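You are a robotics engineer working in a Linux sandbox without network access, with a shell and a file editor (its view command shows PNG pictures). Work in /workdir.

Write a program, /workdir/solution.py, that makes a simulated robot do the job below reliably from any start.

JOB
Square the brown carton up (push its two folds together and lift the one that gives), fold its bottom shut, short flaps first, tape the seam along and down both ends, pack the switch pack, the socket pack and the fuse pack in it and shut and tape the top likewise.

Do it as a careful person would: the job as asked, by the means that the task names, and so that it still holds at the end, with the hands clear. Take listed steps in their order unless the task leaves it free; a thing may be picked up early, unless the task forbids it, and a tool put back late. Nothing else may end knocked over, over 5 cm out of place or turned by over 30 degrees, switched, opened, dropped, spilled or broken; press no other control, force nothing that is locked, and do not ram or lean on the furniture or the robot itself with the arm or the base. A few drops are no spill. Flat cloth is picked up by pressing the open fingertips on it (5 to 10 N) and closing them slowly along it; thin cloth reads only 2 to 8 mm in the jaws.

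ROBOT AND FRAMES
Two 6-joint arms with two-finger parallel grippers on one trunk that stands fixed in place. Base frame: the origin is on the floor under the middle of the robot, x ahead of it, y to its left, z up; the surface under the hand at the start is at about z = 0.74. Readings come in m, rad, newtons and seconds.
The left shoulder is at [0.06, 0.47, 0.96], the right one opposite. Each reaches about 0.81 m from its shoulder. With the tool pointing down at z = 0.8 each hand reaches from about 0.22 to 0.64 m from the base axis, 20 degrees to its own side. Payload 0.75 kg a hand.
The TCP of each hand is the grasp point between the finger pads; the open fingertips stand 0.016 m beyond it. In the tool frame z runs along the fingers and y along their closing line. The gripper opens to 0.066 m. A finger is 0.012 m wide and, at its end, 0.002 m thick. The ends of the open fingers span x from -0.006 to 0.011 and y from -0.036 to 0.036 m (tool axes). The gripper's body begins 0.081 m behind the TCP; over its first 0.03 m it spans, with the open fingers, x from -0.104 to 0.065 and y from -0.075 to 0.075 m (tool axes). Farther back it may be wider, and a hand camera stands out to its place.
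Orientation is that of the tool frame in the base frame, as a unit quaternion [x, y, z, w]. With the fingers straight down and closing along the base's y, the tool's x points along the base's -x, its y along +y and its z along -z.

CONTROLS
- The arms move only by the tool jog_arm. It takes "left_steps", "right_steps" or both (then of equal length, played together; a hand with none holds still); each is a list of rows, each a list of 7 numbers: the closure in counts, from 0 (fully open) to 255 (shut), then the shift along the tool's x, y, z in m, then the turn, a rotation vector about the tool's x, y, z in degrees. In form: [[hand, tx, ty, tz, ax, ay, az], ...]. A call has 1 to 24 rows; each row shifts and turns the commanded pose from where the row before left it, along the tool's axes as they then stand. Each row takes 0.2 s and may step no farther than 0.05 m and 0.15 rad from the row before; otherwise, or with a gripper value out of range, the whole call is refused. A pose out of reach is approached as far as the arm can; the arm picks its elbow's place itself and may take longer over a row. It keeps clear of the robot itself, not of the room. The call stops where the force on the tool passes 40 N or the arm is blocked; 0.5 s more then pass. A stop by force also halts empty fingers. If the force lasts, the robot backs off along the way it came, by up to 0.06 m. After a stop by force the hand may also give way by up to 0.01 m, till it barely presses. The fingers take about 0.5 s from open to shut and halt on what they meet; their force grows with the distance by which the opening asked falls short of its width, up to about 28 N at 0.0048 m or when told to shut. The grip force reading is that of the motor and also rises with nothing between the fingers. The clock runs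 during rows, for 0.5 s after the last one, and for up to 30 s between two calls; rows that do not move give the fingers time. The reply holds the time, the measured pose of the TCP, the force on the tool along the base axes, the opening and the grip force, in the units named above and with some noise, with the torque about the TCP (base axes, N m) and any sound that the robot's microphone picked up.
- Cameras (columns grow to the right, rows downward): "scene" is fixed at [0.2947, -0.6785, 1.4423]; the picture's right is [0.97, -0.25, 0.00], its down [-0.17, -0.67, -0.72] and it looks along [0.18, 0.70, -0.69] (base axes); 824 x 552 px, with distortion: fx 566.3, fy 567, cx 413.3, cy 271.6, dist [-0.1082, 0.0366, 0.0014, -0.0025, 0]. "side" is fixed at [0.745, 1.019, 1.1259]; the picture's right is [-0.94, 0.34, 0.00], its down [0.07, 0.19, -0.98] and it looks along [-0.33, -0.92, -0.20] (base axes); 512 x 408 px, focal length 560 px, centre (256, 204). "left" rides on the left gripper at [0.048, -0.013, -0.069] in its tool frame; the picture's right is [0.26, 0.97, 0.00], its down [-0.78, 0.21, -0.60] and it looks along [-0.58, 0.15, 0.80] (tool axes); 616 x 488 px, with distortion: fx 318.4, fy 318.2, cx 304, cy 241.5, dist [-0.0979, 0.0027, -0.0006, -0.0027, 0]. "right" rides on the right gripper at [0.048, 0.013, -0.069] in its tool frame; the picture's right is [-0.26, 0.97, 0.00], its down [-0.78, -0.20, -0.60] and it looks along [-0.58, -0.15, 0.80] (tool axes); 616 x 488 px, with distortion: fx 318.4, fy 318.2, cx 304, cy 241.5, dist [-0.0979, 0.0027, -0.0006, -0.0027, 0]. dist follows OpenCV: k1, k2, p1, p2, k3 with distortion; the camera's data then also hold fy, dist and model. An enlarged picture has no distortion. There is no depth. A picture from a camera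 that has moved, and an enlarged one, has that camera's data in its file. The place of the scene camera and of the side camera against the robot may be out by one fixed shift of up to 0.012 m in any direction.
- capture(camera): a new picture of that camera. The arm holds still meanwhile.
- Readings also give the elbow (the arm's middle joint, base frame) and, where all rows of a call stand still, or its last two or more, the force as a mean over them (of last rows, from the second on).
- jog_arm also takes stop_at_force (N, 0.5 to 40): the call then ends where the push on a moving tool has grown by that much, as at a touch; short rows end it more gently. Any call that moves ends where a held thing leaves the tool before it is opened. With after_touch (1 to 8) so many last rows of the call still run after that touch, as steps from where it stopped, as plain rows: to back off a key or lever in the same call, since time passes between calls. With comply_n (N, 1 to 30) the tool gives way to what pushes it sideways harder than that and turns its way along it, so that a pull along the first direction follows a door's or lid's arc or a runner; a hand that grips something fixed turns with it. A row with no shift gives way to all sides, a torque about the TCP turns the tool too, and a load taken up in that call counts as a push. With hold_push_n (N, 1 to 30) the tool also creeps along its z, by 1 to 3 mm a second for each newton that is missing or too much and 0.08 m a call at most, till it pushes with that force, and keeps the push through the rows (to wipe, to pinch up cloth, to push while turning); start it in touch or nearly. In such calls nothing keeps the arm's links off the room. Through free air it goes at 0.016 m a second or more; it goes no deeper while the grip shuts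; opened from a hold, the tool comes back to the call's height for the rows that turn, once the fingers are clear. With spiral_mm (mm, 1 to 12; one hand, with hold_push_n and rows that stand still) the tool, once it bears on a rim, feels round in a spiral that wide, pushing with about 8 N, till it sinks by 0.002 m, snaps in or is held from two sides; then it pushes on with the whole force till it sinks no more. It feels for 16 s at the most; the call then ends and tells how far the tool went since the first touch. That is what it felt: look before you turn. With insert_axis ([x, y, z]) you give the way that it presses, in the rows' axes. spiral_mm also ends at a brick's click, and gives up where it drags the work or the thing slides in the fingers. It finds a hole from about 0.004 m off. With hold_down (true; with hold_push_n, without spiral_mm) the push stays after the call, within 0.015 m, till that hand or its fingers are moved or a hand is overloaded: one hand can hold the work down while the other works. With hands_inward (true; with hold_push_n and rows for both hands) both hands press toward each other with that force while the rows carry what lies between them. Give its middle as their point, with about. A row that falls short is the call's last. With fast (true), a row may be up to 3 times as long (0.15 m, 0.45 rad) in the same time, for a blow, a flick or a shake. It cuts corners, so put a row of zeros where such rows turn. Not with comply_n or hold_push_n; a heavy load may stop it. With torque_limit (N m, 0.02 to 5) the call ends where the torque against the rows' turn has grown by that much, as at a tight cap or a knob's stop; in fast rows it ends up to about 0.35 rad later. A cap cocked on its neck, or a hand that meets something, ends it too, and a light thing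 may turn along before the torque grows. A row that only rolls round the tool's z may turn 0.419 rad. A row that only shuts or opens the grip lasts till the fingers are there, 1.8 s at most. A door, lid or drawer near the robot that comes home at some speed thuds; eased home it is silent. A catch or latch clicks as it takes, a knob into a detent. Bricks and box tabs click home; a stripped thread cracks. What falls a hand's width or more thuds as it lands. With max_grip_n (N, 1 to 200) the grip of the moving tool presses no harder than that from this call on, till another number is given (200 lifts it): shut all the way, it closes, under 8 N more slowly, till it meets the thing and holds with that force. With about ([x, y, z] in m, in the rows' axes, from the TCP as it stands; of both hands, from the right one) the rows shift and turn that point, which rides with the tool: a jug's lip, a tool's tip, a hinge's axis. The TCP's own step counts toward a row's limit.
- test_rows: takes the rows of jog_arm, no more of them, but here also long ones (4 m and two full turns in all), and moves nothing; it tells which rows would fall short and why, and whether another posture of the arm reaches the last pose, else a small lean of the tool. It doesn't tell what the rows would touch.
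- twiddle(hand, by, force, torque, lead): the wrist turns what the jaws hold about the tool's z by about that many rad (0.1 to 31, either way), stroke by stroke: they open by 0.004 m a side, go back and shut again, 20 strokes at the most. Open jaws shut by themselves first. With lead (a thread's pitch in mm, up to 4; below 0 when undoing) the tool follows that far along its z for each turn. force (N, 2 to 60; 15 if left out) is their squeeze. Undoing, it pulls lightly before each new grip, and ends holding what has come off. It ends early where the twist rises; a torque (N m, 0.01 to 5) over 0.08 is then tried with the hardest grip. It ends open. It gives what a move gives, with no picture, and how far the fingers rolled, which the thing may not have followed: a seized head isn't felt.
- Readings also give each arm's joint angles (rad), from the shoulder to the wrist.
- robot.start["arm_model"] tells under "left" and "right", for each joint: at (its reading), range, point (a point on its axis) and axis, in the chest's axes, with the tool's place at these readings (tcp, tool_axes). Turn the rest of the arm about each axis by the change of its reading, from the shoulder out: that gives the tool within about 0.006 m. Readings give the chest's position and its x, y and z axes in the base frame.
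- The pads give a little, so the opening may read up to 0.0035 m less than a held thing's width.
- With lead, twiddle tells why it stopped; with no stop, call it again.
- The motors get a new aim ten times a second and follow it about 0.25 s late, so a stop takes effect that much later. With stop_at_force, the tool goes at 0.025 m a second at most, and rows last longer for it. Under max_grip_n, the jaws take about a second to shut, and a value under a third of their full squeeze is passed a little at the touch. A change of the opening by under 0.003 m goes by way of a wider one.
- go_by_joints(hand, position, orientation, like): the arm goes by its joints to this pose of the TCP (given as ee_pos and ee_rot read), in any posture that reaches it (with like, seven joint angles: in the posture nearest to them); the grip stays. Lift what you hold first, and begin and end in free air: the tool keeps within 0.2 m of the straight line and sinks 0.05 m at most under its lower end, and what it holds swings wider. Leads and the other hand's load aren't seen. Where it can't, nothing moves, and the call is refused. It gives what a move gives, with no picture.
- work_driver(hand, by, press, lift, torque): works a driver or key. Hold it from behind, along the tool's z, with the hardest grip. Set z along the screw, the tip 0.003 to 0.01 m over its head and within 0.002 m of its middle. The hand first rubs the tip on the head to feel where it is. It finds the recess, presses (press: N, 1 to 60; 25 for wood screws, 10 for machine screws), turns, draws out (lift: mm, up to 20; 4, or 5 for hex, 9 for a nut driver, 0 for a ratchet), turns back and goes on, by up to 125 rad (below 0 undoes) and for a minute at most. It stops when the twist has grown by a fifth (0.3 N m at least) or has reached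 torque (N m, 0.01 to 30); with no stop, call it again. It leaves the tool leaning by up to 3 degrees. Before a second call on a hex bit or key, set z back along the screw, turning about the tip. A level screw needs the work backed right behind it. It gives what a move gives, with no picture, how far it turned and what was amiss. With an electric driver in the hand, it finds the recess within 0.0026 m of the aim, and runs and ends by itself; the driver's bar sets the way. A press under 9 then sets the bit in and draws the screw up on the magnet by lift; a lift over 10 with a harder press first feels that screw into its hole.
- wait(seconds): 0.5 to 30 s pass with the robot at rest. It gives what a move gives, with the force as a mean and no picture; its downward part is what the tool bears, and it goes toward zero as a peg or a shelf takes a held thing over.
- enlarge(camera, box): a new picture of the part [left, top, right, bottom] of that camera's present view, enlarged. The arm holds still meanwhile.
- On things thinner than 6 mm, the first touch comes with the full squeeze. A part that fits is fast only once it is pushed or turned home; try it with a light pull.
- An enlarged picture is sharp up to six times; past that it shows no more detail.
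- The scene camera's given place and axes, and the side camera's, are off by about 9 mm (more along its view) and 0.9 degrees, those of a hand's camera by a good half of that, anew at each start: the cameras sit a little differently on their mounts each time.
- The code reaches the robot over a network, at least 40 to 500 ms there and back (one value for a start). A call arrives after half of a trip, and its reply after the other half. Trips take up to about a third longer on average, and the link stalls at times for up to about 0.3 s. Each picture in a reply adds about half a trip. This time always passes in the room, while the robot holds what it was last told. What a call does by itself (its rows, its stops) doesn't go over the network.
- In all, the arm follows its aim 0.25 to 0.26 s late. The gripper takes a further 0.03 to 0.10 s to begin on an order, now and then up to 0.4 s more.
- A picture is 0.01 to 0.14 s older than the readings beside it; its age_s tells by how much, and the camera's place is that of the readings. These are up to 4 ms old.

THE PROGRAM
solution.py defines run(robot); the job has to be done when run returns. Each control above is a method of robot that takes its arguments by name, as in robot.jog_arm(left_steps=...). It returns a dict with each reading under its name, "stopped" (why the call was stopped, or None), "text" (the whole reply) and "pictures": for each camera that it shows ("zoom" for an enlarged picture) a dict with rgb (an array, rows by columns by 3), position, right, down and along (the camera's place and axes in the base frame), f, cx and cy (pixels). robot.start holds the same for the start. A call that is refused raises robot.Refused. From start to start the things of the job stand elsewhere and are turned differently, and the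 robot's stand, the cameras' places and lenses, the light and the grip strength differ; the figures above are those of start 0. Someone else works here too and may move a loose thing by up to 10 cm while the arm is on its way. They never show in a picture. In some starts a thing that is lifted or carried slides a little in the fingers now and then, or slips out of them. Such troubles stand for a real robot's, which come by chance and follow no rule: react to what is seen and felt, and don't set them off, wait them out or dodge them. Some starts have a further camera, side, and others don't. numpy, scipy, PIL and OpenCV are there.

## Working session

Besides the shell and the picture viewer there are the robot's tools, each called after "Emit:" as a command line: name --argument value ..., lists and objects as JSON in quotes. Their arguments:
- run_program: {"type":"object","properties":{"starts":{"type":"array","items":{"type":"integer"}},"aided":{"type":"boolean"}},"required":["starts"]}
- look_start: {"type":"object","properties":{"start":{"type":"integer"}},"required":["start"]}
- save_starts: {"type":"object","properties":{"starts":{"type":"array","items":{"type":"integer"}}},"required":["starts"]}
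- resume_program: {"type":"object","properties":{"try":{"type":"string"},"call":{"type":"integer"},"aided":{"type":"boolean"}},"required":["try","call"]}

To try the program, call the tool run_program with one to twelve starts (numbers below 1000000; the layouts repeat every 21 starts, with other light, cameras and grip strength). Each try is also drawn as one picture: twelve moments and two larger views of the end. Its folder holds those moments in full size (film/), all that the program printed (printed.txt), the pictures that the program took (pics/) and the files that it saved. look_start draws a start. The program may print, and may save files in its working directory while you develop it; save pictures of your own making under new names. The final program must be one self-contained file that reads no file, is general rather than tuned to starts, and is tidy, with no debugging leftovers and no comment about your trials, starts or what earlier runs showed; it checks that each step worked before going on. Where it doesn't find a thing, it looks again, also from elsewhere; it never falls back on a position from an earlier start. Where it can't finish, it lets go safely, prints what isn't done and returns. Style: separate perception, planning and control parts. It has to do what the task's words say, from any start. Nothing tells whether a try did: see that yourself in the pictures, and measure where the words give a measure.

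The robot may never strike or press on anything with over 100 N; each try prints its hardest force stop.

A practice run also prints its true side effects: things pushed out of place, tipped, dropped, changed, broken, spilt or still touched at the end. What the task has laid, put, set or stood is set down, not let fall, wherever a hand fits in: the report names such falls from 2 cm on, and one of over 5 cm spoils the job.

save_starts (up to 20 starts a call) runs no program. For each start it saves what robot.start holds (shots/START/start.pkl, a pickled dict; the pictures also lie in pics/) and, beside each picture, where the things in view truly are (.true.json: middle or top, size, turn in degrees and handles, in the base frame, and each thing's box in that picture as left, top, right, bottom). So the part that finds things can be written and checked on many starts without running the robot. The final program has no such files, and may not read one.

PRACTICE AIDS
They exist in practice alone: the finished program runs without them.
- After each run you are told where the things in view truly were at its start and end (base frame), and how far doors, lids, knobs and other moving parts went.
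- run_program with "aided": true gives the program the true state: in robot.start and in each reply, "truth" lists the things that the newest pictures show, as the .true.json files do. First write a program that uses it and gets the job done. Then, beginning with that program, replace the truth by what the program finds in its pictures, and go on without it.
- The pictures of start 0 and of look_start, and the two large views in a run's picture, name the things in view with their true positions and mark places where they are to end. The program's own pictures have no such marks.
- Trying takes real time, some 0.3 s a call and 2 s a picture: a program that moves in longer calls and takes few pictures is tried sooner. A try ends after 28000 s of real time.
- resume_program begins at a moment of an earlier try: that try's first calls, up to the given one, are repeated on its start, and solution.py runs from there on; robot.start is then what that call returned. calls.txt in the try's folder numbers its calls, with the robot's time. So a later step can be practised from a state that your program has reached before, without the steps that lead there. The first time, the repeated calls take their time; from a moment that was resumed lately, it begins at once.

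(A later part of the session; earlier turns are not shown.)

```bash
cd /workdir; cat src/p9_job.py
```

```text
# ======================================================================================
# The job
# ======================================================================================

CLAMPING, PRESSING, DRAGGING, HOLDING = 6, 6, 9, 12    # newtons
CREASING = 8                                     # seconds that a crease is held for it to set


def stage(plans, index, shift=0):
    """The poses of one stage for each hand."""
    return {hand: [(point + shift, tool) for point, tool in plan.stages[index]] for hand, plan in plans.items()}


def unbroken(sounds):
    """How often the tape rips off its roll before it snaps."""
    return list(itertools.takewhile(lambda sound: sound != "snap", sounds)).count("rip")


class Job:
    """The steps of the job. Each looks before it acts, checks its result and tries again if need be."""

    def __init__(self, robot):
        self.scene, self.control = Scene(), Control(robot)
        self.arms, self.planner = self.control.arms, Planner(self.control, self.scene)
        self.mover = Mover(self.control, self.planner)
        self.eyes = Eyes(self.control, self.mover, self.scene)
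        self.work = WORK
        self.way_off = None                      # by which the left hand leaves the carton, while it holds it
        self.set_down = None                     # lays down what a hand holds, if one does

    def steps(self):
        return [("look the table over", self.eyes.survey),
                ("square the carton up", self.square),
                ("stand the carton bottom up", lambda: self.turn_over(-90)),
                ("fold the bottom shut", self.fold_bottom),
                ("tape the bottom", self.tape),
                ("stand the carton on its bottom", lambda: self.turn_over(180)),
                ("open the top flaps wide", self.splay),
                *[(f"pack the {name}", lambda name=name: self.pack(name)) for name in PACK_SIZES],
                ("fold the top shut", self.fold_top),
                ("tape the top", self.tape)]

    # ---------------------------------------------------------------- shared parts

    def best(self, hand, plans, without=(), touch=(), opening=OPEN, least=-0.004):
        """The best of the plans that leave room, or None."""
        ranked = self.planner.rank(hand, plans, self.scene.boxes(without), opening, touch)
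        return next((plan for plan in ranked if plan.room > least), None)

    def both(self, make, without, touch, openings, least=-0.004):
        """The best plans for the two hands together."""
        self.control.opening.update(zip(HANDS, openings))
        boxes = self.scene.boxes(without)
        return self.planner.pair({hand: self.planner.rank(hand, make(self.arms[hand]), boxes, touch=touch)
                                  for hand in HANDS}, least)

    def beside(self, hand, plans, sweep):
        """The plan for holding the carton that best keeps clear of the other arm's postures."""
        def merit(plan):
            apart = min(self.planner.clearance(hand, plan.path, [], touch=("table",), partner=q).min() for q in sweep)
            return plan.score + 3 * min(apart / 0.03, 1)

        plans = self.planner.rank(hand, plans, self.scene.boxes(("carton upper",)), touch=("carton", *PACK_SIZES))
        if not plans:
            raise Failure(f"the {hand} hand cannot hold the carton")
        return max(plans, key=merit)

    def begin(self, plans):
        self.mover.reach_both({hand: plan.path[0] for hand, plan in plans.items()})

    def begin_alone(self, hand, plan, allowed=None):
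        """Bring a hand to the start of its plan, with the other one out of the plan's way."""
        partner = self.control.aim[other(hand)]
        if self.planner.clearance(hand, plan.path, [], touch=("table",), partner=partner).min() < 0.02:
            self.mover.park(other(hand))
        self.mover.reach(hand, plan.path[0], allowed)

    # ---------------------------------------------------------------- making room

    def slide(self, plans):
        """Press on a thing from the hands' places above it, slide it and lift off."""
        follow, down = self.mover.follow, -DRAGGING / len(plans) ** 0.5 * Z
        ways = {hand: plan.stages[2][0][0] - plan.stages[1][0][0] for hand, plan in plans.items()}
        follow(stage(plans, 1, 0.006 * Z), 0.015)
        follow(stage(plans, 1), 0.003, 2, push=dict.fromkeys(plans, down))
        follow(stage(plans, 2), 0.008, 1, push={hand: down - 0.35 * down[2] * way / max(np.linalg.norm(way), 0.02)
                                                for hand, way in ways.items()})
        follow(stage(plans, 2), push=dict.fromkeys(plans, down / 3))
        follow(stage(plans, 3), 0.008)

    def slides(self, pack, zone):
        """Ways to slide a pack to a better place, the best first: the hand, its plan and the pack there."""
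        places, badness = pack_places(self.scene, pack, zone, self.work, self.arms["left"].shoulder)
        moves = places - places[0]
        cost = badness + 0.1 * np.linalg.norm(moves[:, :2], axis=1) + np.abs(moves[:, 2]) / 9000
        cost[~moves.any(1) | (badness > max(0.7 * badness[0], badness[0] - 0.015))] = np.inf
        reached = np.array([stretch(places, self.arms[hand].shoulder) < 0.03 for hand in HANDS])
        cost = np.where(reached & reached[:, :1], cost, np.inf)
        for _ in range(40):
            side, index = np.unravel_index(cost.argmin(), cost.shape)
            if np.isinf(cost[side, index]):
                return
            plans = sliding_plans(places[0], places[index], pack.size[2] * Z, pack.size)
            plan = self.best(HANDS[side], plans, touch=(pack.name,), least=0.002)
            if plan is not None:
                yield HANDS[side], plan, Pack(pack.name, *places[index], pack.size)
            cost[side, (np.abs(places - places[index]) < (0.035, 0.035, 40)).all(1)] = np.inf

    def slide_pack(self, name, zone, suits=lambda pack: True):
        """Slide a pack to a better place, one that suits if there is any. Returns whether it could."""
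        chosen = None
        for option in itertools.islice(self.slides(self.scene.packs[name], zone), 6):
            if suits(option[2]):
                chosen = option
                break
            chosen = chosen or option
        if chosen:
            hand, plan, goal = chosen
            self.control.opening[hand] = plan.label
            self.begin_alone(hand, plan)
            self.slide({hand: plan})
            self.eyes.find_pack(goal, hand)
        return bool(chosen)

    def clear(self, zone, gather=False):
        """Slide the packs out of a zone and, if asked, into the left hand's reach."""
        slides = dict.fromkeys(self.scene.packs, 3)
        while True:
            far = {name: stretch(pack.centre, self.arms["left"].shoulder) for name, pack in self.scene.packs.items()}
            relay = [RELAY] if gather and max(far.values()) > 0.03 else []
            zones = {name: zone + (relay if far[name] < 0 else []) for name in sorted(far, key=far.get, reverse=True)}
            astray = [name for name in zones if pack_gap(self.scene.packs[name], zones[name]) < 0 or gather and far[name] > 0]
            moved = next((name for name in astray if slides[name] and self.slide_pack(name, zones[name])), None)
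            if moved is None:
                return
            slides[moved] -= 1

    def make_room(self):
        """Slide the packs and the flat carton till the hands have room at both folds."""
        for attempt in range(4):
            flat = self.scene.carton
            goal = squaring_place(self.scene, self.arms["left"].shoulder) if attempt < 3 else flat
            halfway = replace(flat, x=(flat.x + goal.x) / 2, y=(flat.y + goal.y) / 2, yaw=(flat.yaw + goal.yaw) / 2)
            self.clear(squaring_zone(goal) + [halfway.ground()] + work_zone(self.work), gather=True)
            if is_near(flat, goal, 0.005, 1):
                return
            plans = self.both(lambda arm: shoving_plans(arm, flat, goal), (), ("carton", "table"), (0.03, 0.03))
            self.begin(plans)
            self.slide(plans)
            self.eyes.find_carton(goal, [flat])

    # ---------------------------------------------------------------- squaring and turning

    def square(self):
        self.work = work_place(self.scene)
        for force, wider in ((24, 0.001), (26, 0.003), (28, 0.005), (28, -0.001), (30, 0.002), (30, 0.007), (30, -0.003)):
            if self.scene.carton.corner < 10:
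                self.make_room()
            before = self.scene.carton
            force = min(force, strongest_squeeze(vec(before.x, before.y, before.yaw), self.arms["left"].shoulder))
            opened = self.push_folds(force if before.corner < 10 else 6, wider)
            likely = [before, with_corner(before, 55)]
            carton = self.eyes.find_carton(with_corner(before, 92, SQUARING_SLIDE * (before.corner < 10)) if opened else before,
                                           likely)
            if abs(carton.corner - 90) < 9:
                return
        raise Failure("the carton does not stay square")

    def push_folds(self, force, wider):
        """Open the carton past square and hold it there. Returns whether it gave."""
        control, mover, carton = self.control, self.mover, self.scene.carton
        plans = self.both(lambda arm: squaring_plans(arm, carton), ("carton",), ("table",),
                          (SQUARING_OPENINGS["left"], SQUARING_OPENINGS["right"] + wider), -0.014)
        left_down = {"left": -4 * Z}
        down = {**left_down, "right": -4 * Z * (carton.corner < 10)}
        above, beside, touching, seated = ({hand: [plan.stages[index][k]] for hand, plan in plans.items()}
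                                           for index, k in ((1, 0), (1, 1), (2, 0), (2, 1)))

        def span(pose=control.pose):
            return np.linalg.norm(pose("left")[0] - pose("right")[0])

        self.begin(plans)
        mover.follow(above, 0.015)
        mover.follow(beside, 0.003, 1, push=left_down)
        stopped = (mover.follow(touching, 0.002, push=left_down, squeeze=3)
                   or mover.follow(seated, hold=2, push=down, squeeze=4) or span() < span(control.aimed) - 0.008
                   or mover.follow(seated, hold=3, push=down, squeeze=force))
        flat = span()
        stopped = (stopped or mover.follow({"right": plans["right"].stages[3]}, 0.003, squeeze=force)
                   or mover.follow(stage(plans, 4), 0.005, push=left_down, squeeze=min(force, 10)))
        if stopped or carton.corner < 10 and flat - span() < 0.005:
            mover.follow(above, 0.005)
            mover.follow(stage(plans, 0), 0.015)
            return False
        if not mover.follow(stage(plans, 5), 0.005, squeeze=4):
            mover.follow(stage(plans, 6), 0.006)
        mover.shift("left", 0.1 * Z - 0.04 * carton.axes[:, 0])
        for _ in range(8):
            if (control.pose("right")[0][2] < OVER_SQUARE or control.shortfall("right")[2] < -0.013
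                    or mover.shift("right", -0.006 * Z, 0.003)):
                break
        control.wait(CREASING)
        mover.shift("right", 0.13 * Z + 0.06 * carton.axes[:, 0], 0.01)
        return True

    def turn_over(self, roll):
        """Roll the carton about its length between both hands and set it down at the work place."""
        self.clear(work_zone(self.work))
        carton = self.scene.carton
        if roll == 180:
            self.work = packing_place(self.work)
            goal = replace(self.work, upper=carton.lower, lower=carton.upper)
        else:
            goal = replace(self.work, upper=carton.upper, lower=carton.lower, corner=carton.corner)
        self.carry(carton, goal, {roll, -roll} if roll == 180 else {roll})
        self.eyes.find_carton(goal)
        self.set_straight()

    def set_straight(self, suits=lambda carton: True):
        """Bring the standing carton back to the work place if it has got off it, or if its place does not suit."""
        for _ in range(2):
            carton = self.scene.carton
            goal = replace(carton, x=self.work.x, y=self.work.y, yaw=self.work.yaw)
            if is_near(carton, goal, 0.025, 8) and suits(carton):
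                return
            self.carry(carton, goal, {0})
            self.eyes.find_carton(goal, [carton])

    def carry(self, carton, goal, rolls):
        options = []
        for roll in rolls:
            try:
                options.append(self.both(lambda arm: turning_plans(arm, carton, goal, roll), ("carton",), (),
                                         (0, OPEN), -0.008))
            except Failure:
                continue
        if not options:
            raise Failure("the hands cannot turn the carton over")
        plans, follow = max(options, key=lambda both: sum(plan.score for plan in both.values())), self.mover.follow
        self.begin(plans)
        follow(stage(plans, 1))
        follow(stage(plans, 2), 0.004)
        follow(stage(plans, 2), hold=4, squeeze=CLAMPING)
        follow(stage(plans, 3), 0.02, squeeze=CLAMPING)
        follow(stage(plans, 4), 0.006, squeeze=CLAMPING)
        self.scene.carton = goal
        follow(stage(plans, 5), 0.005)
        follow(stage(plans, 6))

    # ---------------------------------------------------------------- flaps

    def push_flaps(self, plans):
        """Swing the flaps from the hands' places above them. Returns the plans that got through."""
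        self.mover.follow(stage(plans, 1), 0.012)
        if self.mover.insist(stage(plans, 2)):
            return plans
        self.mover.follow({hand: plan.stages[1] + plan.stages[0] for hand, plan in plans.items()}, 0.015)
        return {}

    def push_together(self, plans):
        self.begin(plans)
        return self.push_flaps(plans)

    def push_in_turn(self, plans):
        """The right hand holds its short flap down till the far long flap lies on it, and then folds the near one."""
        follow, carton = self.mover.follow, self.scene.carton
        hold = self.beside("right", pressing_plans(self.arms["right"], carton), plans["left"].path)
        self.begin({"left": plans["left"], "right": hold})
        follow({"right": hold.stages[1] + hold.stages[2]}, 0.008)
        follow({"right": hold.stages[3]}, push={"right": -PRESSING * Z})
        through = self.push_flaps({"left": plans["left"]})
        follow({"right": hold.stages[4]}, 0.012)
        if through:
            self.mover.shift("left", 0 * Z, hold=3, push={"left": -PRESSING * Z})
            self.scene.carton = replace(carton, upper=(90, 90, carton.upper[2], 90))
            if self.mover.try_reach("right", plans["right"].path[0]):
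                self.control.settle("right")
                through |= self.push_flaps({"right": plans["right"]})
        return through

    def swing(self, long, goal, rest, hold=CREASING, in_turn=False):
        """Swing the short or the long flaps to an angle and see where they come to rest."""
        carton, sides = self.scene.carton, (2, 3) if long else (0, 1)
        plans = self.both(lambda arm: flap_plans(arm, carton, long, goal), [f"carton upper flap {k}" for k in sides],
                          ("carton", *PACK_SIZES), (0, 0), -0.012)
        through = self.push_in_turn(plans) if in_turn else self.push_together(plans)
        if through:
            self.control.wait(hold)
            self.mover.follow(stage(through, 3), 0.015)
        upper = [rest if k in sides else max(angle, 86) if long and goal > 0 else angle
                 for k, angle in enumerate(carton.upper)]
        return self.eyes.find_carton(replace(carton, upper=tuple(upper)), [carton]).upper

    def fold_bottom(self):
        for _ in range(4):
            flaps = self.swing(False, 158, 88)
            if min(flaps[:2]) > 76 and min(self.swing(True, 94, 53, 5)[2:]) > 40:
                return
        raise Failure("the bottom flaps do not stay folded")

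    def splay(self):
        for long, goal, rest, enough in ((False, -105, -60, -45), (True, -34, -18, -11)):
            for _ in range(2):
                if max(self.swing(long, goal, rest, 6)[2 * long:2 * long + 2]) < enough:
                    break

    def fold_top(self):
        """The packs keep the short flaps from being creased, so they are held till a long one lies on them."""
        for _ in range(4):
            if min(self.scene.carton.upper[:2]) < 45:
                self.swing(False, 104, 60)
            if self.scene.carton.upper[3] < 20:
                self.tuck()
            if self.scene.carton.upper[3] >= 8 and min(self.swing(True, 94, 53, 5, in_turn=True)[2:]) > 35:
                return
        raise Failure("the top flaps do not stay folded")

    def tuck(self):
        carton, follow = self.scene.carton, self.mover.follow
        plans = self.both(lambda arm: tucking_plans(arm, carton), [f"carton upper flap {k}" for k in (0, 1, 3)],
                          ("carton", *PACK_SIZES), (0, OPEN), -0.015)
        self.begin(plans)
        follow(stage(plans, 1), 0.012)
        follow(stage(plans, 2), 0.006)
        for pose, (_, opening) in zip(plans["right"].stages[3], TUCKING):
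            self.control.opening["right"] = opening
            follow({"right": [pose]}, 0.005, push={"right": -PRESSING * Z})
        self.control.wait(CREASING)
        self.control.opening["right"] = OPEN
        follow(stage(plans, 4), 0.012)
        self.eyes.find_carton(replace(carton, upper=(84, 82, carton.upper[2], 24)), [carton])

    # ---------------------------------------------------------------- packing

    def packing_plans(self, pack):
        """The best grip for which the left hand can both pick the pack up and put it in, with its plan."""
        best, slots = None, pack_slots(self.scene, pack)
        for grip, cost in pack_grips(pack):
            pick = self.best("left", [picking_plan(pack, grip)], (pack.name,), ("table",), least=0)
            place = pick and self.placing(pack, slots, grip)
            if place and (best is None or pick.score + place.score - cost > best[0]):
                best = pick.score + place.score - cost, grip, pick
        return best and best[1:]

    def placing(self, pack, slots, grip):
        plans = [placing_plan(self.scene.carton, slot, grip) for slot in slots]
        return self.best("left", plans, (pack.name,), (*PACK_SIZES, "table", "carton lower"), pack.size[1], -0.008)

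    def pack(self, name):
        for _ in range(8):
            pack = self.eyes.find_pack(self.scene.packs[name], nearer_hand(self.arms, self.scene.packs[name].centre))
            if is_inside(self.scene.carton, pack):
                return
            found = self.packing_plans(pack)
            if found is None:
                if not self.slide_pack(name, [], self.packing_plans):
                    break
                continue
            try:
                self.put_in(pack, *found)
            except Slip:
                self.release("left")
        raise Failure(f"the {name} is not in the carton")

    def take_up(self, hand, plan, width, force):
        """Shut the hand on a thing. Returns whether it has it; if not, the hand has gone up again."""
        self.control.grip(hand, 0, max_grip_n=force)
        if abs(self.control.width(hand) - width) < 0.005:
            return True
        self.control.grip(hand, OPEN)
        self.mover.follow({hand: plan.stages[0]})
        return False

    def release(self, hand, opening=OPEN):
        self.arms[hand].held, self.arms[hand].load, self.set_down = np.zeros((0, 4)), (0.0, np.zeros(3)), None
        self.control.grip(hand, opening)

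    def lay_back(self, hand, plan, index, allowed=None):
        """Put what the hand holds back where the plan's stage of that index took it."""
        if not self.mover.try_reach(hand, plan.path[-1], allowed):
            self.begin_alone(hand, plan, allowed)
        self.control.settle(hand)
        (point, tool), = plan.stages[index]
        self.mover.follow({hand: [(point + 0.025 * Z, tool)]}, 0.015)
        self.mover.follow({hand: [(point, tool)]}, 0.005)
        self.release(hand)
        self.mover.follow({hand: plan.stages[0]}, 0.015)

    def put_in(self, pack, grip, pick):
        control, mover, scene, eyes = self.control, self.mover, self.scene, self.eyes
        control.opening["left"] = OPEN
        self.begin_alone("left", pick)
        mover.follow({"left": pick.stages[1]}, 0.008)
        if not self.take_up("left", pick, pack.size[1], 200):
            return
        self.arms["left"].held, self.set_down = grip.spheres(pack.spheres()), lambda: self.lay_back("left", pick, 1)
        del scene.packs[pack.name]
        try:
            mover.follow({"left": pick.stages[2]}, 0.01)
            control.check_hold("left", pack.size[1])
            place = self.placing(pack, pack_slots(scene, pack), grip)
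            self.begin_alone("left", place)
            control.check_hold("left", pack.size[1])
            views = eyes.look(["right"], scene.carton.at(0, 0, 0.1), 0.33, 35)
            body = [Box(pack.name, np.zeros(3), np.eye(3), np.array(pack.size) / 2)]
            grip = eyes.find_held("left", grip, body, pack.name, [*views, eyes.take("left")]) or grip
            eyes.find_carton(scene.carton, hands=["right"], views=views)
            slot = min(pack_slots(scene, pack), key=lambda own: abs(wrap(own.yaw - place.label.yaw)))
            place, pack = placing_plan(scene.carton, slot, grip), slot
            mover.follow({"left": place.stages[0] + place.stages[1]}, 0.008)
            mover.follow({"left": place.stages[2]}, 0.004)
        finally:
            scene.packs[pack.name] = pack
        self.release("left", pack.size[1] + 0.007)
        mover.follow({"left": place.stages[3]}, 0.012)

    # ---------------------------------------------------------------- taping

    def tape(self):
        """Run strips till one is whole, and leave the gun where it was taken from."""
        self.set_straight(lambda carton: self.taping(replace(carton, yaw=carton.yaw - 2)))
        home, taped, tracks = None, False, list(TRACKS)
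        for _ in range(8):
            gun = self.eyes.find_gun()
            if (taped or not tracks) and is_near(gun, home, 0.03, 18):
                break
            plan = self.grasp_gun()
            home = home or self.scene.gun
            try:
                self.lift_gun(plan, home)
                while tracks and not taped:
                    taped = self.lay_tape(tracks[0])
                    tracks.pop(0)
                self.set_down()
            except Slip:
                self.release("right")
                self.scene.gun = home
        carton = self.eyes.find_carton(self.scene.carton, [replace(self.scene.carton, upper=(87, 87, 52, 52))])
        if not taped or min(carton.upper[2:]) < 70:
            raise Failure("the tape does not run over the whole seam")
        self.scene.carton = replace(carton, upper=SHUT_FLAPS)

    def taping(self, carton):
        return self.best("right", [taping_plan(carton, GUN_GRIP)], ("carton", "gun", *PACK_SIZES), ("table",),
                         HANDLE_WIDTH, -0.02)

    def gun_level(self, path):
        """Whether the gun never hangs with its upper side down on the path, which it would slip from."""
        return (self.arms["right"].pose(path)[1] @ GUN_SLANT.T)[:, 2, 2].min() > -0.25

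    def grasp_gun(self):
        for _ in range(4):
            plan = self.best("right", gun_plans(self.scene.gun), ("gun handle",), ("table",), least=-0.012)
            if plan is None:
                break
            self.control.opening["right"] = OPEN
            self.begin_alone("right", plan)
            self.mover.follow({"right": plan.stages[1]})
            self.mover.follow({"right": plan.stages[2]}, 0.008)
            if self.take_up("right", plan, HANDLE_WIDTH, 200):
                return plan
            self.eyes.find_gun()
        raise Failure("the tape gun cannot be picked up")

    def lift_gun(self, plan, home):
        def put_back():
            self.lay_back("right", back, 2, self.gun_level)
            self.scene.gun = home

        arm = self.arms["right"]
        back = self.best("right", gun_plans(home), ("gun",), ("table",), least=-0.012) or plan
        arm.held, arm.load = GUN_GRIP.spheres(GUN_SPHERES), (GUN_MASS, GUN_GRIP.in_tool(GUN_BALANCE))
        self.scene.gun, self.set_down = None, put_back
        self.mover.follow({"right": plan.stages[3]}, 0.012)
        self.control.check_hold("right", HANDLE_WIDTH)

    def hold_carton(self, astride, gun_plan):
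        """The left hand presses on the shut flaps, clear of the gun's way."""
        self.control.opening["left"] = OPEN if astride else 0
        sweep = self.planner.along({"right": [pose for poses in gun_plan.stages for pose in poses]}, 0.02)["right"]
        plan = self.beside("left", holding_plans(self.arms["left"], self.scene.carton, astride), sweep)
        self.mover.reach("left", plan.path[0])
        self.mover.follow({"left": plan.stages[1]}, 0.012)
        self.mover.follow({"left": plan.stages[1]}, hold=3, push={"left": -HOLDING * Z})
        self.way_off = plan.stages[2]

    def let_go_of_carton(self):
        if self.way_off:
            self.mover.follow({"left": self.way_off}, 0.01)
            self.mover.park("left")
        self.way_off = None

    def lay_tape(self, track):
        """Bring the gun to the seam, see how it sits and run a strip. Returns whether all of the strip took."""
        scene, eyes, views = self.scene, self.eyes, []
        plan = self.taping(scene.carton)
        if plan is None:
            raise Failure("the gun cannot reach the seam")
        self.begin_alone("right", plan, self.gun_level)
        self.control.check_hold("right", HANDLE_WIDTH)
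        for slope, bearing in ((25, 178), (45, 210)):
            views += eyes.look(["left"], scene.carton.at(0.12, 0, SHUT + 0.07), 0.36, slope,
                               side=heading(scene.carton.yaw + bearing))
        grip = eyes.find_held("right", GUN_GRIP, GUN_PARTS, "gun", views) or GUN_GRIP
        roller = Roller(self.mover, eyes.find_carton(scene.carton, hands=["left"], views=views), grip, track)
        self.hold_carton(True, taping_plan(scene.carton, grip, ("up", "held")))
        try:
            return self.run_strip(roller)
        except Snag:
            roller.lift_off()
            return False
        finally:
            self.let_go_of_carton()

    def run_strip(self, roller):
        """Up one end, along the seam and down the other end. Returns whether the tape ran all the way in one piece."""
        roller.roll(TAPING["beside"], step=0.015)
        if unbroken(roller.roll(TAPING["up"], X)[::-1]) < END_RIPS:
            raise Snag("the tape does not take")
        top = roller.climb(TAPING["over"]) + roller.roll(TAPING["on"] + TAPING["held"], Z)
        if top.count("rip") < 2:
            raise Snag("the tape does not take")
        self.scene.carton = replace(self.scene.carton, upper=SHUT_FLAPS)
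        self.let_go_of_carton()
        top += roller.roll(TAPING["along"], Z) + roller.roll(TAPING["last"])
        self.hold_carton(False, taping_plan(roller.carton, roller.grip, ("round", "down", "cut")))
        top += roller.roll(TAPING["round"])
        last = roller.descend(TAPING["down"])
        roller.roll(TAPING["cut"], step=0.006)
        return "snap" not in top and unbroken(last) >= END_RIPS - 1

    # ---------------------------------------------------------------- ending

    def withdraw(self):
        """Lay down what is held and take both hands clear."""
        try:
            if self.set_down is not None:
                self.set_down()
        finally:
            for hand in HANDS:
                self.mover.park(hand)


def run(robot):
    job = Job(robot)
    steps = job.steps()
    try:
        while steps:
            steps[0][1]()
            steps.pop(0)
    except (Failure, robot.Refused) as trouble:
        print(f"Stopped: {trouble}. Not done: {'; '.join(name for name, _ in steps)}.")
    try:
        job.withdraw()
    except (Failure, robot.Refused) as trouble:
        print(f"The hands could not be cleared: {trouble}.")
```

```bash
cd /workdir; cat src/p8_eyes.py; cat src/p7_fitting.py
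```

```text
# ======================================================================================
# Perception: finding the things
# ======================================================================================

WIDE_REACHES = (14, 10, 6, 4, 2.5)               # pixels within which edges are sought, round by round

# Before the survey, everything low over the table or far out on it counts as taken.
UNSEEN = [block("unseen", (0.2, -0.8, 0.7), (1, 0.6, 0.86)), block("unseen", (0.66, -0.8, 0.7), (1, 0.6, 1.2))]


def leaflet_box(points):
    """The space that the slanted leaflet at the back of the table takes, from points seen on it."""
    points = points[(points[:, 2] > 0.79) & (points[:, 2] < 1.1) & (points[:, 0] > 0.55) & (np.abs(points[:, 1]) < 0.5)]
    if len(points) < 60:
        return block("leaflet", (0.7, -0.45, TABLE), (1, 0.4, 1.05))
    on = np.ones(len(points), bool)
    for tolerance in (0.08, 0.03, 0.012, 0.006):
        middle = np.median(points[on], axis=0)
        normal = np.linalg.svd(points[on] - middle, full_matrices=False)[2][2]
        on = np.abs((points - middle) @ normal) < tolerance
    axes = frame(normal * np.sign(normal[0]), Z)
    across = np.percentile((points[on] - middle) @ axes[:, 0], (0.5, 99.5)) + (-0.03, 0.03)
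    foot = (TABLE - middle[2]) / axes[2, 1]
    return block("leaflet", (across[0], foot, -0.003), (across[1], foot + 0.33, 0.1)).placed(middle, axes)


class Eyes:
    """Takes pictures with the hands' cameras and keeps the scene up to date from them."""

    def __init__(self, control, mover, scene):
        self.control, self.mover, self.planner, self.scene = control, mover, mover.planner, scene
        self.mounts = {hand: given_mount(control.reading, hand) for hand in HANDS}
        self.card = {hand: PLAIN_CARD for hand in HANDS}
        for hand in HANDS:
            control.arms[hand].camera = self.mounts[hand]

    def take(self, hand):
        control = self.control
        return View(control.capture(hand), hand, self.mounts[hand], control.arms,
                    {own: control.measured(own) for own in HANDS}, {own: control.width(own) for own in HANDS})

    def maps(self, views, colour):
        return [colour_map(view, colour, self.card) for view in views]

    def spot(self, views, colour, height, boxes, yaws, plane=None):
        """The best place for a footprint of that colour at that height: score, x, y, yaw."""
        plane = plane or Plane(height)
        return plane.best_match(plane.mean(views, self.maps(views, colour))[0], boxes, yaws)

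    def survey(self):
        """Look the table over, calibrate the arms by it and find everything."""
        self.scene.fixtures, views = UNSEEN, []
        for attempt in range(3):
            for hand in HANDS:
                self.mover.park(other(hand))
                for posture in SURVEY[hand]:
                    varied = np.array(posture) + attempt * vec(0.06, -0.04, 0, 0, -0.08, 0.25)
                    if self.mover.try_reach(hand, varied, hold=2):
                        views.append(self.take(hand))
            if self.study(views[-24:]):
                return
        raise Failure("not all of the things were found on the table")

    def study(self, views):
        calibration = Calibration(views, self.mounts)
        found = [self.spot(views, "card", 0.75, [block("", (-0.185, -0.125, -1), (0.185, 0.125, 1))],
                           range(-140, -39, 4), Plane(0.75, 0.006))]
        self.learn_card(views, Carton(*found[0][1:]))
        found += [self.spot(views, name, TABLE + size[2], Pack(name, 0, 0, 0, size).boxes(), range(0, 180, 6))
                  for name, size in PACK_SIZES.items()]
        found.append(self.spot(views, "red", TABLE + 0.049, [GUN_PARTS[0], GUN_PARTS[2]], range(-180, 180, 4)))
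        if min(score for score, *_ in found) < 0.3 or np.median(np.abs(calibration.misses())) > 1:
            return False
        count = len(calibration.values)

        def make(values):
            calibration.apply(values[:count])
            carton, *packs, gun = values[count:].reshape(-1, 3)
            self.scene.carton, self.scene.gun = Carton(*carton), Gun(*gun)
            self.scene.packs = {name: Pack(name, *place, size) for (name, size), place in zip(PACK_SIZES.items(), packs)}
            return self.scene.boxes(without=("unseen", "platform", "leaflet", "beyond"))

        values, support = fit_edges(make, np.r_[calibration.values, np.array(found)[:, 1:].ravel()],
                                    np.r_[Calibration.SPREAD, [0.02, 0.02, 5] * len(found)], views, [],
                                    reaches=(10, 6, 4, 2.5), spacing=0.012,
                                    further=lambda trial: calibration.residuals(trial[:count]))
        make(values)
        calibration.adopt(values[:count])
        self.scene.table = self.table_top(views)
        right_edge = self.scene.table.corners()[:, 1].min()
        self.scene.fixtures = [leaflet_box(calibration.points()),
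                               block("beyond", (0.6, -1.2, TABLE), (1.2, right_edge - 0.09, 1.1))]
        return support > 0.5

    def learn_card(self, views, carton):
        """Colours are judged against that of the carton, as each camera sees it."""
        points = np.array([[carton.at(along, carton.rise, height) for along in np.linspace(-0.14, 0.14, 15)]
                           for height in np.linspace(-0.1, 0.1, 11)])
        for hand in HANDS:
            seen = np.vstack([view.sample(view.rgb, view.project(points))[
                view.sample(view.free.astype(np.uint8), view.project(points)) > 0]
                for view in views if view.hand == hand])
            if len(seen) > 30:
                self.card[hand] = np.median(tones(seen), axis=0)

    def table_top(self, views):
        """The table top, out to where its colour first changes on the near side, the right and the left."""
        plane, scene = Plane(TABLE), self.scene
        wood, weight = plane.mean(views, self.maps(views, "table"))
        light = plane.mean(views, [tones(view.rgb)[..., 2] - self.card[view.hand][2] for view in views])[0]
        things = [box for thing in (*scene.packs.values(), scene.gun) for box in thing.boxes()]
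        bare = (weight > 0.2) & (np.min([box.distance(plane.points) for box in (*things, scene.carton.ground())], 0) > 0.015)
        corners = np.vstack([box.corners() for box in things])
        low, high = corners.min(0), corners.max(0)

        def edge(axis, sign, start):
            strip = bare & (plane.points[..., 1 - axis] > low[1 - axis]) & (plane.points[..., 1 - axis] < high[1 - axis])
            lines = np.round((plane.points[..., axis] - start) * sign / plane.step)
            usual = np.median(light[strip & (np.abs(lines + 8) < 8)])
            for k in range(1, 70):
                line = strip & (lines == k)
                if line.sum() < 8 or np.percentile(wood[line], 65) < 0.85 or abs(np.median(light[line]) - usual) > 0.15:
                    break
            return start + sign * (k - 1) * plane.step

        return block("table", (edge(0, -1, low[0]), edge(1, -1, low[1]), -1), (1, edge(1, 1, high[1]), 2))

    def look(self, hands, target, distance, slope, earlier=(), side=None):
        """New views of the target, one from each of the hands, from other places than the earlier ones."""
        used = [view.position for view in earlier]
        for hand in hands:
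            self.control.opening[hand] = OPEN
        for hand in sorted(hands, key=lambda own: np.linalg.norm(self.control.aimed(own)[0] - target)):
            for posture in self.planner.viewpoints(hand, target, distance, slope, used, side)[:60:20]:
                if self.mover.try_reach(hand, posture, hold=2):
                    arm = self.control.arms[hand]
                    used.append(arm.pose(posture, at=arm.camera[0])[0])
                    break
        return [self.take(hand) for hand in hands]

    def obstacles(self, without):
        """What may hide the thing of that name."""
        boxes = self.scene.boxes(without=(without, "leaflet", "beyond"))
        for hand, arm in self.control.arms.items():
            point, tool = self.control.pose(hand)
            boxes += [Box(hand, point + tool @ (ball[:3] - TIP), tool, np.full(3, ball[3]))
                      for ball in arm.held if hand != without]
        return boxes

    def fit(self, make, starts, steps, spread, views, colour, name):
        """The values under which `make(values)` agrees with the views, and how well it does, from 0 to 1."""
        others = self.obstacles(name)
        values, cover = fit_outline(make, starts, steps, views, self.maps(views, colour), others)
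        values, support = max((fit_edges(make, values, spread, views, others, reaches)
                               for reaches in (WIDE_REACHES[2:], WIDE_REACHES)), key=lambda result: result[1])
        return values, min(cover, support)

    def short_flap(self, carton, side, expected, views):
        """The carton with a short flap that leans into it, where its outline tells nothing, set by its edges."""
        def evidence(trial):
            solids = trial.boxes()
            flap = next(box for box in solids if box.name == f"carton upper flap {side}")
            rim = flap.centre + (0.9 * flap.edges(0.008)[0] * flap.half) @ flap.axes.T
            astray = sum(view.sample(image, view.project(rim[None])).sum() for view, image in zip(views, surroundings))
            return edge_evidence(flap, solids, others, views) - astray - 0.15 * abs(trial.upper[side] - expected)

        others, flaps = self.obstacles("carton"), carton.upper
        surroundings = [(1 - card) * view.free for view, card in zip(views, self.maps(views, "carton"))]
        return max((replace(carton, upper=(*flaps[:side], angle, *flaps[side + 1:])) for angle in range(15, 100, 3)),
                   key=evidence)

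    def find_carton(self, expected, likely=(), hands=HANDS, views=()):
        """Measure the carton's place and corner, and its upper flaps if other `likely` states are given."""
        count = 8 if likely and not expected.lying else 4

        def carton(values):
            upper = expected.upper if count == 4 else np.minimum(values[4:], 89)
            upper = (87, 87, *upper[2:]) if count == 8 and min(upper[2:]) > 25 else tuple(upper)
            return replace(expected, x=values[0], y=values[1], yaw=values[2], upper=upper,
                           corner=float(np.clip(values[3], 2, 140)))

        self.scene.carton, views = expected, list(views)
        for attempt in range(3):
            while len(views) < 2 * (attempt + 1):
                views += self.look(hands, expected.centre + 0.03 * Z, 0.37 + 0.03 * attempt, 50, views)
            starts = [vec(own.x, own.y, own.yaw, own.corner, *own.upper)[:count] for own in (expected, *likely)]
            if attempt:
                starts += [starts[0] + np.r_[0.07 * heading(way)[:2], [0] * (count - 2)] for way in range(0, 360, 60)]
            values, quality = self.fit(lambda trial: carton(trial).boxes(), starts,
                                       vec(0.003, 0.003, 1.5, 2, 4, 4, 4, 4)[:count],
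                                       vec(0.01, 0.01, 4, 5, 10, 10, 10, 10)[:count], views, "carton", "carton")
            if quality > 0.5:
                found = carton(values)
                for side in (0, 1):
                    if count == 8 and found.upper[side] > 20 and min(found.upper[2:]) <= 25:
                        found = self.short_flap(found, side, expected.upper[side], views)
                self.scene.carton = found
                return found
        raise Failure("the carton is not seen as it should be")

    def find_lying(self, expected, name, hand, distance):
        """Measure where a pack or the gun lies, from afar as well if it is not at its place."""
        def thing(values):
            return replace(expected, x=values[0], y=values[1], yaw=values[2])

        views, guess = [], expected
        for attempt in range(5):
            views += self.look([hand], guess.centre, distance + 0.12 * (attempt % 2), 65, views)
            own = [box.placed(-Z * expected.centre[2], np.eye(3)) for box in thing((0, 0, 0)).boxes()]
            height = max(box.corners()[:, 2].max() for box in expected.boxes()) - 0.003
            score, *place = self.spot(views, name, height, own[:3:2], range(-180, 180, 6))
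            starts = [vec(guess.x, guess.y, guess.yaw), vec(*place)]
            values, quality = self.fit(lambda trial: thing(trial).boxes(), starts, vec(0.002, 0.002, 1.5),
                                       vec(0.01, 0.01, 4), views, name, name)
            if name != "gun" and pack_gap(thing(values), self.scene.gun.boxes()) < -0.01:
                score = quality = 0
            if quality > (0.5 if attempt or name == "gun" else 0.85):
                return thing(values)
            guess = thing(values) if quality > 0.5 else thing(place) if score > 0.25 else expected
        raise Failure(f"the {name} is not found")

    def find_pack(self, expected, hand="left"):
        self.scene.packs[expected.name] = expected
        self.scene.packs[expected.name] = self.find_lying(expected, expected.name, hand, 0.24)
        return self.scene.packs[expected.name]

    def find_gun(self):
        self.scene.gun = self.find_lying(self.scene.gun, "gun", "right", 0.3)
        return self.scene.gun

    def find_held(self, hand, grip, boxes, colour, views):
        """Measure how a thing sits in a hand. None if the views do not show it."""
        point, tool = self.control.pose(hand)

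        def seated(values):
            axes = grip.axes @ from_rotvec(np.radians(values[3:]))
            return Grip(grip.point + grip.axes @ values[:3], axes)

        def make(values):
            pose = seated(values).carried(point, tool)
            return [box.placed(*pose) for box in boxes]

        spread, others = vec(0.006, 0.003, 0.006, 2, 5, 2), self.obstacles(hand)
        values, quality = fit_edges(make, np.zeros(6), spread, views, others, WIDE_REACHES)
        if quality < 0.85:
            shifted = [fit_edges(make, sign * start, spread, views, others, WIDE_REACHES)
                       for start in np.diag(2.5 * spread)[::2] for sign in (1, -1)]
            shifted.append(self.fit(make, [np.zeros(6)], spread / 3, spread, views, colour, hand))
            values, quality = max([(values, quality + 0.05), *shifted], key=lambda result: result[1])
        return seated(values) if quality > 0.5 else None


# ======================================================================================
# Perception: fitting models to pictures
# ======================================================================================

def tones(rgb):
    """Logarithms of red over green, blue over green, and brightness."""
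    red, green, blue = np.moveaxis(np.log(np.asarray(rgb, np.float32) + 6), -1, 0)
    return np.stack([red - green, blue - green, np.maximum(red, green)], -1)


def between(values, low, high, soft):
    return np.clip(np.minimum(values - low, high - values) / soft + 0.5, 0, 1)


# Ranges of the three tones, counted from those of the flat carton.
PLAIN_CARD = vec(0.22, -0.33, 5.15)
COLOURS = {"card": ((-0.16, 0.16), (-0.2, 0.14), (-0.5, 0.6)),
           "carton": ((-0.09, 0.13), (-0.2, 0.09), (-1.5, 0.45)),
           "table": ((-0.14, 0.12), (0.08, 0.33), (-1.9, -0.25)),
           "switch pack": ((-2, -0.42), (-4, -0.1), (-1.3, 1.5)),
           "socket pack": ((-0.6, -0.2), (0.12, 0.6), (-2.6, -0.25)),
           "fuse pack": ((0.14, 0.9), (-3, -0.17), (-1.1, 1.5)),
           "red": ((0.32, 3), (-0.22, 0.6), (-1.8, 1.5)),
           "gun": ((0.12, 3), (-3, 0.6), (-1.8, 1.5))}


def colour_map(view, colour, card):
    """How well each pixel has the colour, from 0 to 1. `card` holds each camera's tones of the carton."""
    values = tones(cv2.GaussianBlur(view.rgb, (0, 0), 1.0)) - card[view.hand]
    return np.prod([between(values[..., k], *COLOURS[colour][k], soft)
                    for k, soft in enumerate((0.05, 0.05, 0.2))], axis=0).astype(np.float32)


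class Plane:
    """A level grid over the table, on which the views can be laid."""

    def __init__(self, height, step=0.004, low=(0.1, -0.68), high=(0.86, 0.42)):
        self.step = step
        xs, ys = np.arange(low[0], high[0], step), np.arange(low[1], high[1], step)
        self.points = np.stack([*np.meshgrid(xs, ys), np.full((len(ys), len(xs)), height)], -1)

    def mean(self, views, images):
        """The images' mean at each point, and the weight of the views behind it."""
        total = weight = 0
        for view, image in zip(views, images):
            pixels = view.project(self.points)
            seen = view.sample(view.free.astype(np.float32), pixels) * unit(view.position - self.points)[..., 2] ** 2
            total, weight = total + seen * view.sample(image, pixels), weight + seen
        return (total / np.maximum(weight, 1e-3)).astype(np.float32), weight

    def best_match(self, values, boxes, yaws, rim=0.012):
        """Where the boxes' footprint has high values inside and low ones round it: score, x, y, yaw."""
        size = math.ceil((max(np.linalg.norm(box.corners()[:, :2], axis=1).max() for box in boxes) + rim) / self.step)
        patch = np.dstack([*np.meshgrid(*[np.arange(-size, size + 1) * self.step] * 2), np.zeros((2 * size + 1,) * 2)])
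        best = (-1.0, 0, 0, 0)
        for yaw in yaws:
            gap = np.min([box.distance(patch @ turn(Z, yaw) + box.centre[2] * Z) for box in boxes], axis=0)
            inside, around = gap < 0, (gap > 0) & (gap < rim)
            score = cv2.filter2D(values, -1, inside / inside.sum() - 0.8 * around / around.sum(),
                                 borderType=cv2.BORDER_CONSTANT)
            at = np.unravel_index(score.argmax(), score.shape)
            best = max(best, (float(score[at]), *self.points[at][:2], yaw))
        return best


def fit_outline(make, starts, steps, views, maps, others, scale=0.3):
    """Search for the values whose solids, `make(values)`, best cover the colour in the views.

    Returns them with the share of their outline's area that has the colour.
    """
    evidence, known = [], []
    nearest = [min(np.linalg.norm(box.centre - view.position) for box in make(starts[0])) for view in views]
    for view, colour, depth in zip(views, maps, nearest):
        covered = (~view.free).astype(np.uint8)
        for box in others:
            if np.linalg.norm(box.centre - view.position) < depth + 0.03:
                view.paint(covered, box.corners())
        known.append(cv2.resize(1 - covered.astype(np.float32), None, fx=scale, fy=scale, interpolation=cv2.INTER_AREA))
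        evidence.append(cv2.resize(colour - 0.45, None, fx=scale, fy=scale, interpolation=cv2.INTER_AREA) * known[-1])

    def cover(values, images):
        bodies, total = [box.corners() for box in make(values)], 0.0
        for view, image in zip(views, images):
            mask = np.zeros(image.shape, np.uint8)
            for body in bodies:
                view.paint(mask, body, scale)
            total += float((image * mask).sum())
        return total

    def climb(values, score, factor):
        for _ in range(12):
            before = score
            for step in np.diag(steps * factor):
                for sign in (1, -1):
                    while (trial := cover(values + sign * step, evidence)) > score + 2:
                        values, score = values + sign * step, trial
            if score == before:
                break
        return score, values

    climbed = [climb(values, cover(values, evidence), 4) for values in map(np.array, starts)]
    score, values = max(climbed, key=lambda result: result[0])
    for factor in (2, 1, 0.5):
        score, values = climb(values, score, factor)
    area = cover(values, known)
    return values, (score / area + 0.45 if area > 25 else 0.0)


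def match_edges(view, solids, others, points, directions, reach):
    """For edge points that the view shows: their index, normal, found place along it, and weight."""
    index = np.flatnonzero(~np.any([box.hides(points, view.position) for box in solids + others], axis=0))
    pixels = view.project(points[index])
    tangent = view.project(points[index] + 0.001 * directions[index]) - pixels
    length = np.linalg.norm(tangent, axis=1)
    tangent = tangent / np.maximum(length, 1e-6)[:, None]
    normal = tangent[:, ::-1] * vec(-1, 1)
    offsets = np.arange(-reach - 1, reach + 1.1, 0.5)
    lines = pixels[:, None] + offsets[:, None] * normal[:, None]
    if not len(index):
        return index, normal, np.zeros(0), np.zeros(0), np.zeros(0, bool)
    body = np.zeros((2 * view.free.shape[0], 2 * view.free.shape[1]), np.uint8)
    for box in solids:
        view.paint(body, box.corners(), 2.0)
    within = view.sample(body, 2 * lines + 0.5) > 0
    middle = len(offsets) // 2
    outline = within[:, middle - 2] != within[:, middle + 2]
    usable = (view.sample(view.free.astype(np.uint8), lines).all(1) & (length > 0.25)
              & (outline | within.all(1)))
    profile = sum(view.sample(view.smooth, lines + along * tangent[:, None]) for along in (-2, 0, 2)) / 3
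    change = np.linalg.norm(profile[:, 2:] - profile[:, :-2], axis=-1)
    peaks = (change[:, 1:-1] >= change[:, :-2]) & (change[:, 1:-1] >= change[:, 2:])
    liking = peaks * np.sqrt(change[:, 1:-1]) * np.exp(-0.5 * (offsets[2:-2] / reach) ** 2)
    best, rows = liking.argmax(1) + 1, np.arange(len(index))
    before, peak, after = (change[rows, best + k] for k in (-1, 0, 1))
    found = offsets[best + 1] + 0.25 * np.clip((after - before) / np.maximum(2 * peak - before - after, 1e-6), -1, 1)
    weight = peaks.any(1) * np.clip((peak - 0.12) / 0.5, 0, 1) * np.where(outline, 1, 0.6)
    return [column[usable] for column in (index, normal, (pixels * normal).sum(1) + found, weight, outline)]


def edge_evidence(box, solids, others, views):
    """How much more of a box's edges, as far as the solids leave them in sight, is seen than is missed."""
    points, directions = box.edges(0.008)
    points, directions = box.centre + (points * box.half) @ box.axes.T, directions @ box.axes.T
    return sum((match_edges(view, solids, others, points, directions, 1.5)[3] - 0.2).sum() for view in views)


def fit_edges(make, values, spread, views, others, reaches, spacing=0.008, further=None):
    """Refine values so that the edges of `make(values)` lie on edges in the views.

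    Returns them with the share of the outline that does. `further(values)` gives more residuals.
    """
    start = np.array(values, float)
    samples = [box.edges(spacing) for box in make(start)]

    def edge_points(solids):
        return np.vstack([box.centre + (own * box.half) @ box.axes.T for box, (own, _) in zip(solids, samples)])

    for reach in reaches:
        solids = make(values)
        directions = np.vstack([own @ box.axes.T for box, (_, own) in zip(solids, samples)])
        matches = [match_edges(view, solids, others, edge_points(solids), directions, reach) for view in views]
        weight, outline = (np.concatenate([match[k] for match in matches]) for k in (3, 4))

        def misses(trial):
            points = edge_points(make(trial))
            return np.concatenate([(view.project(points[index]) * normal).sum(1) - found
                                   for view, (index, normal, found, _, _) in zip(views, matches)])

        def residuals(trial):
            return np.r_[softened(misses(trial), reach / 3, weight), (trial - start) / spread,
                         further(trial) if further else ()]

        values = least_squares(residuals, values, x_scale=spread, max_nfev=6).x
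    agree = (np.abs(misses(values)) < 1.5) & (weight > 0.15) & outline
    return values, agree.sum() / max(outline.sum(), 15)
```

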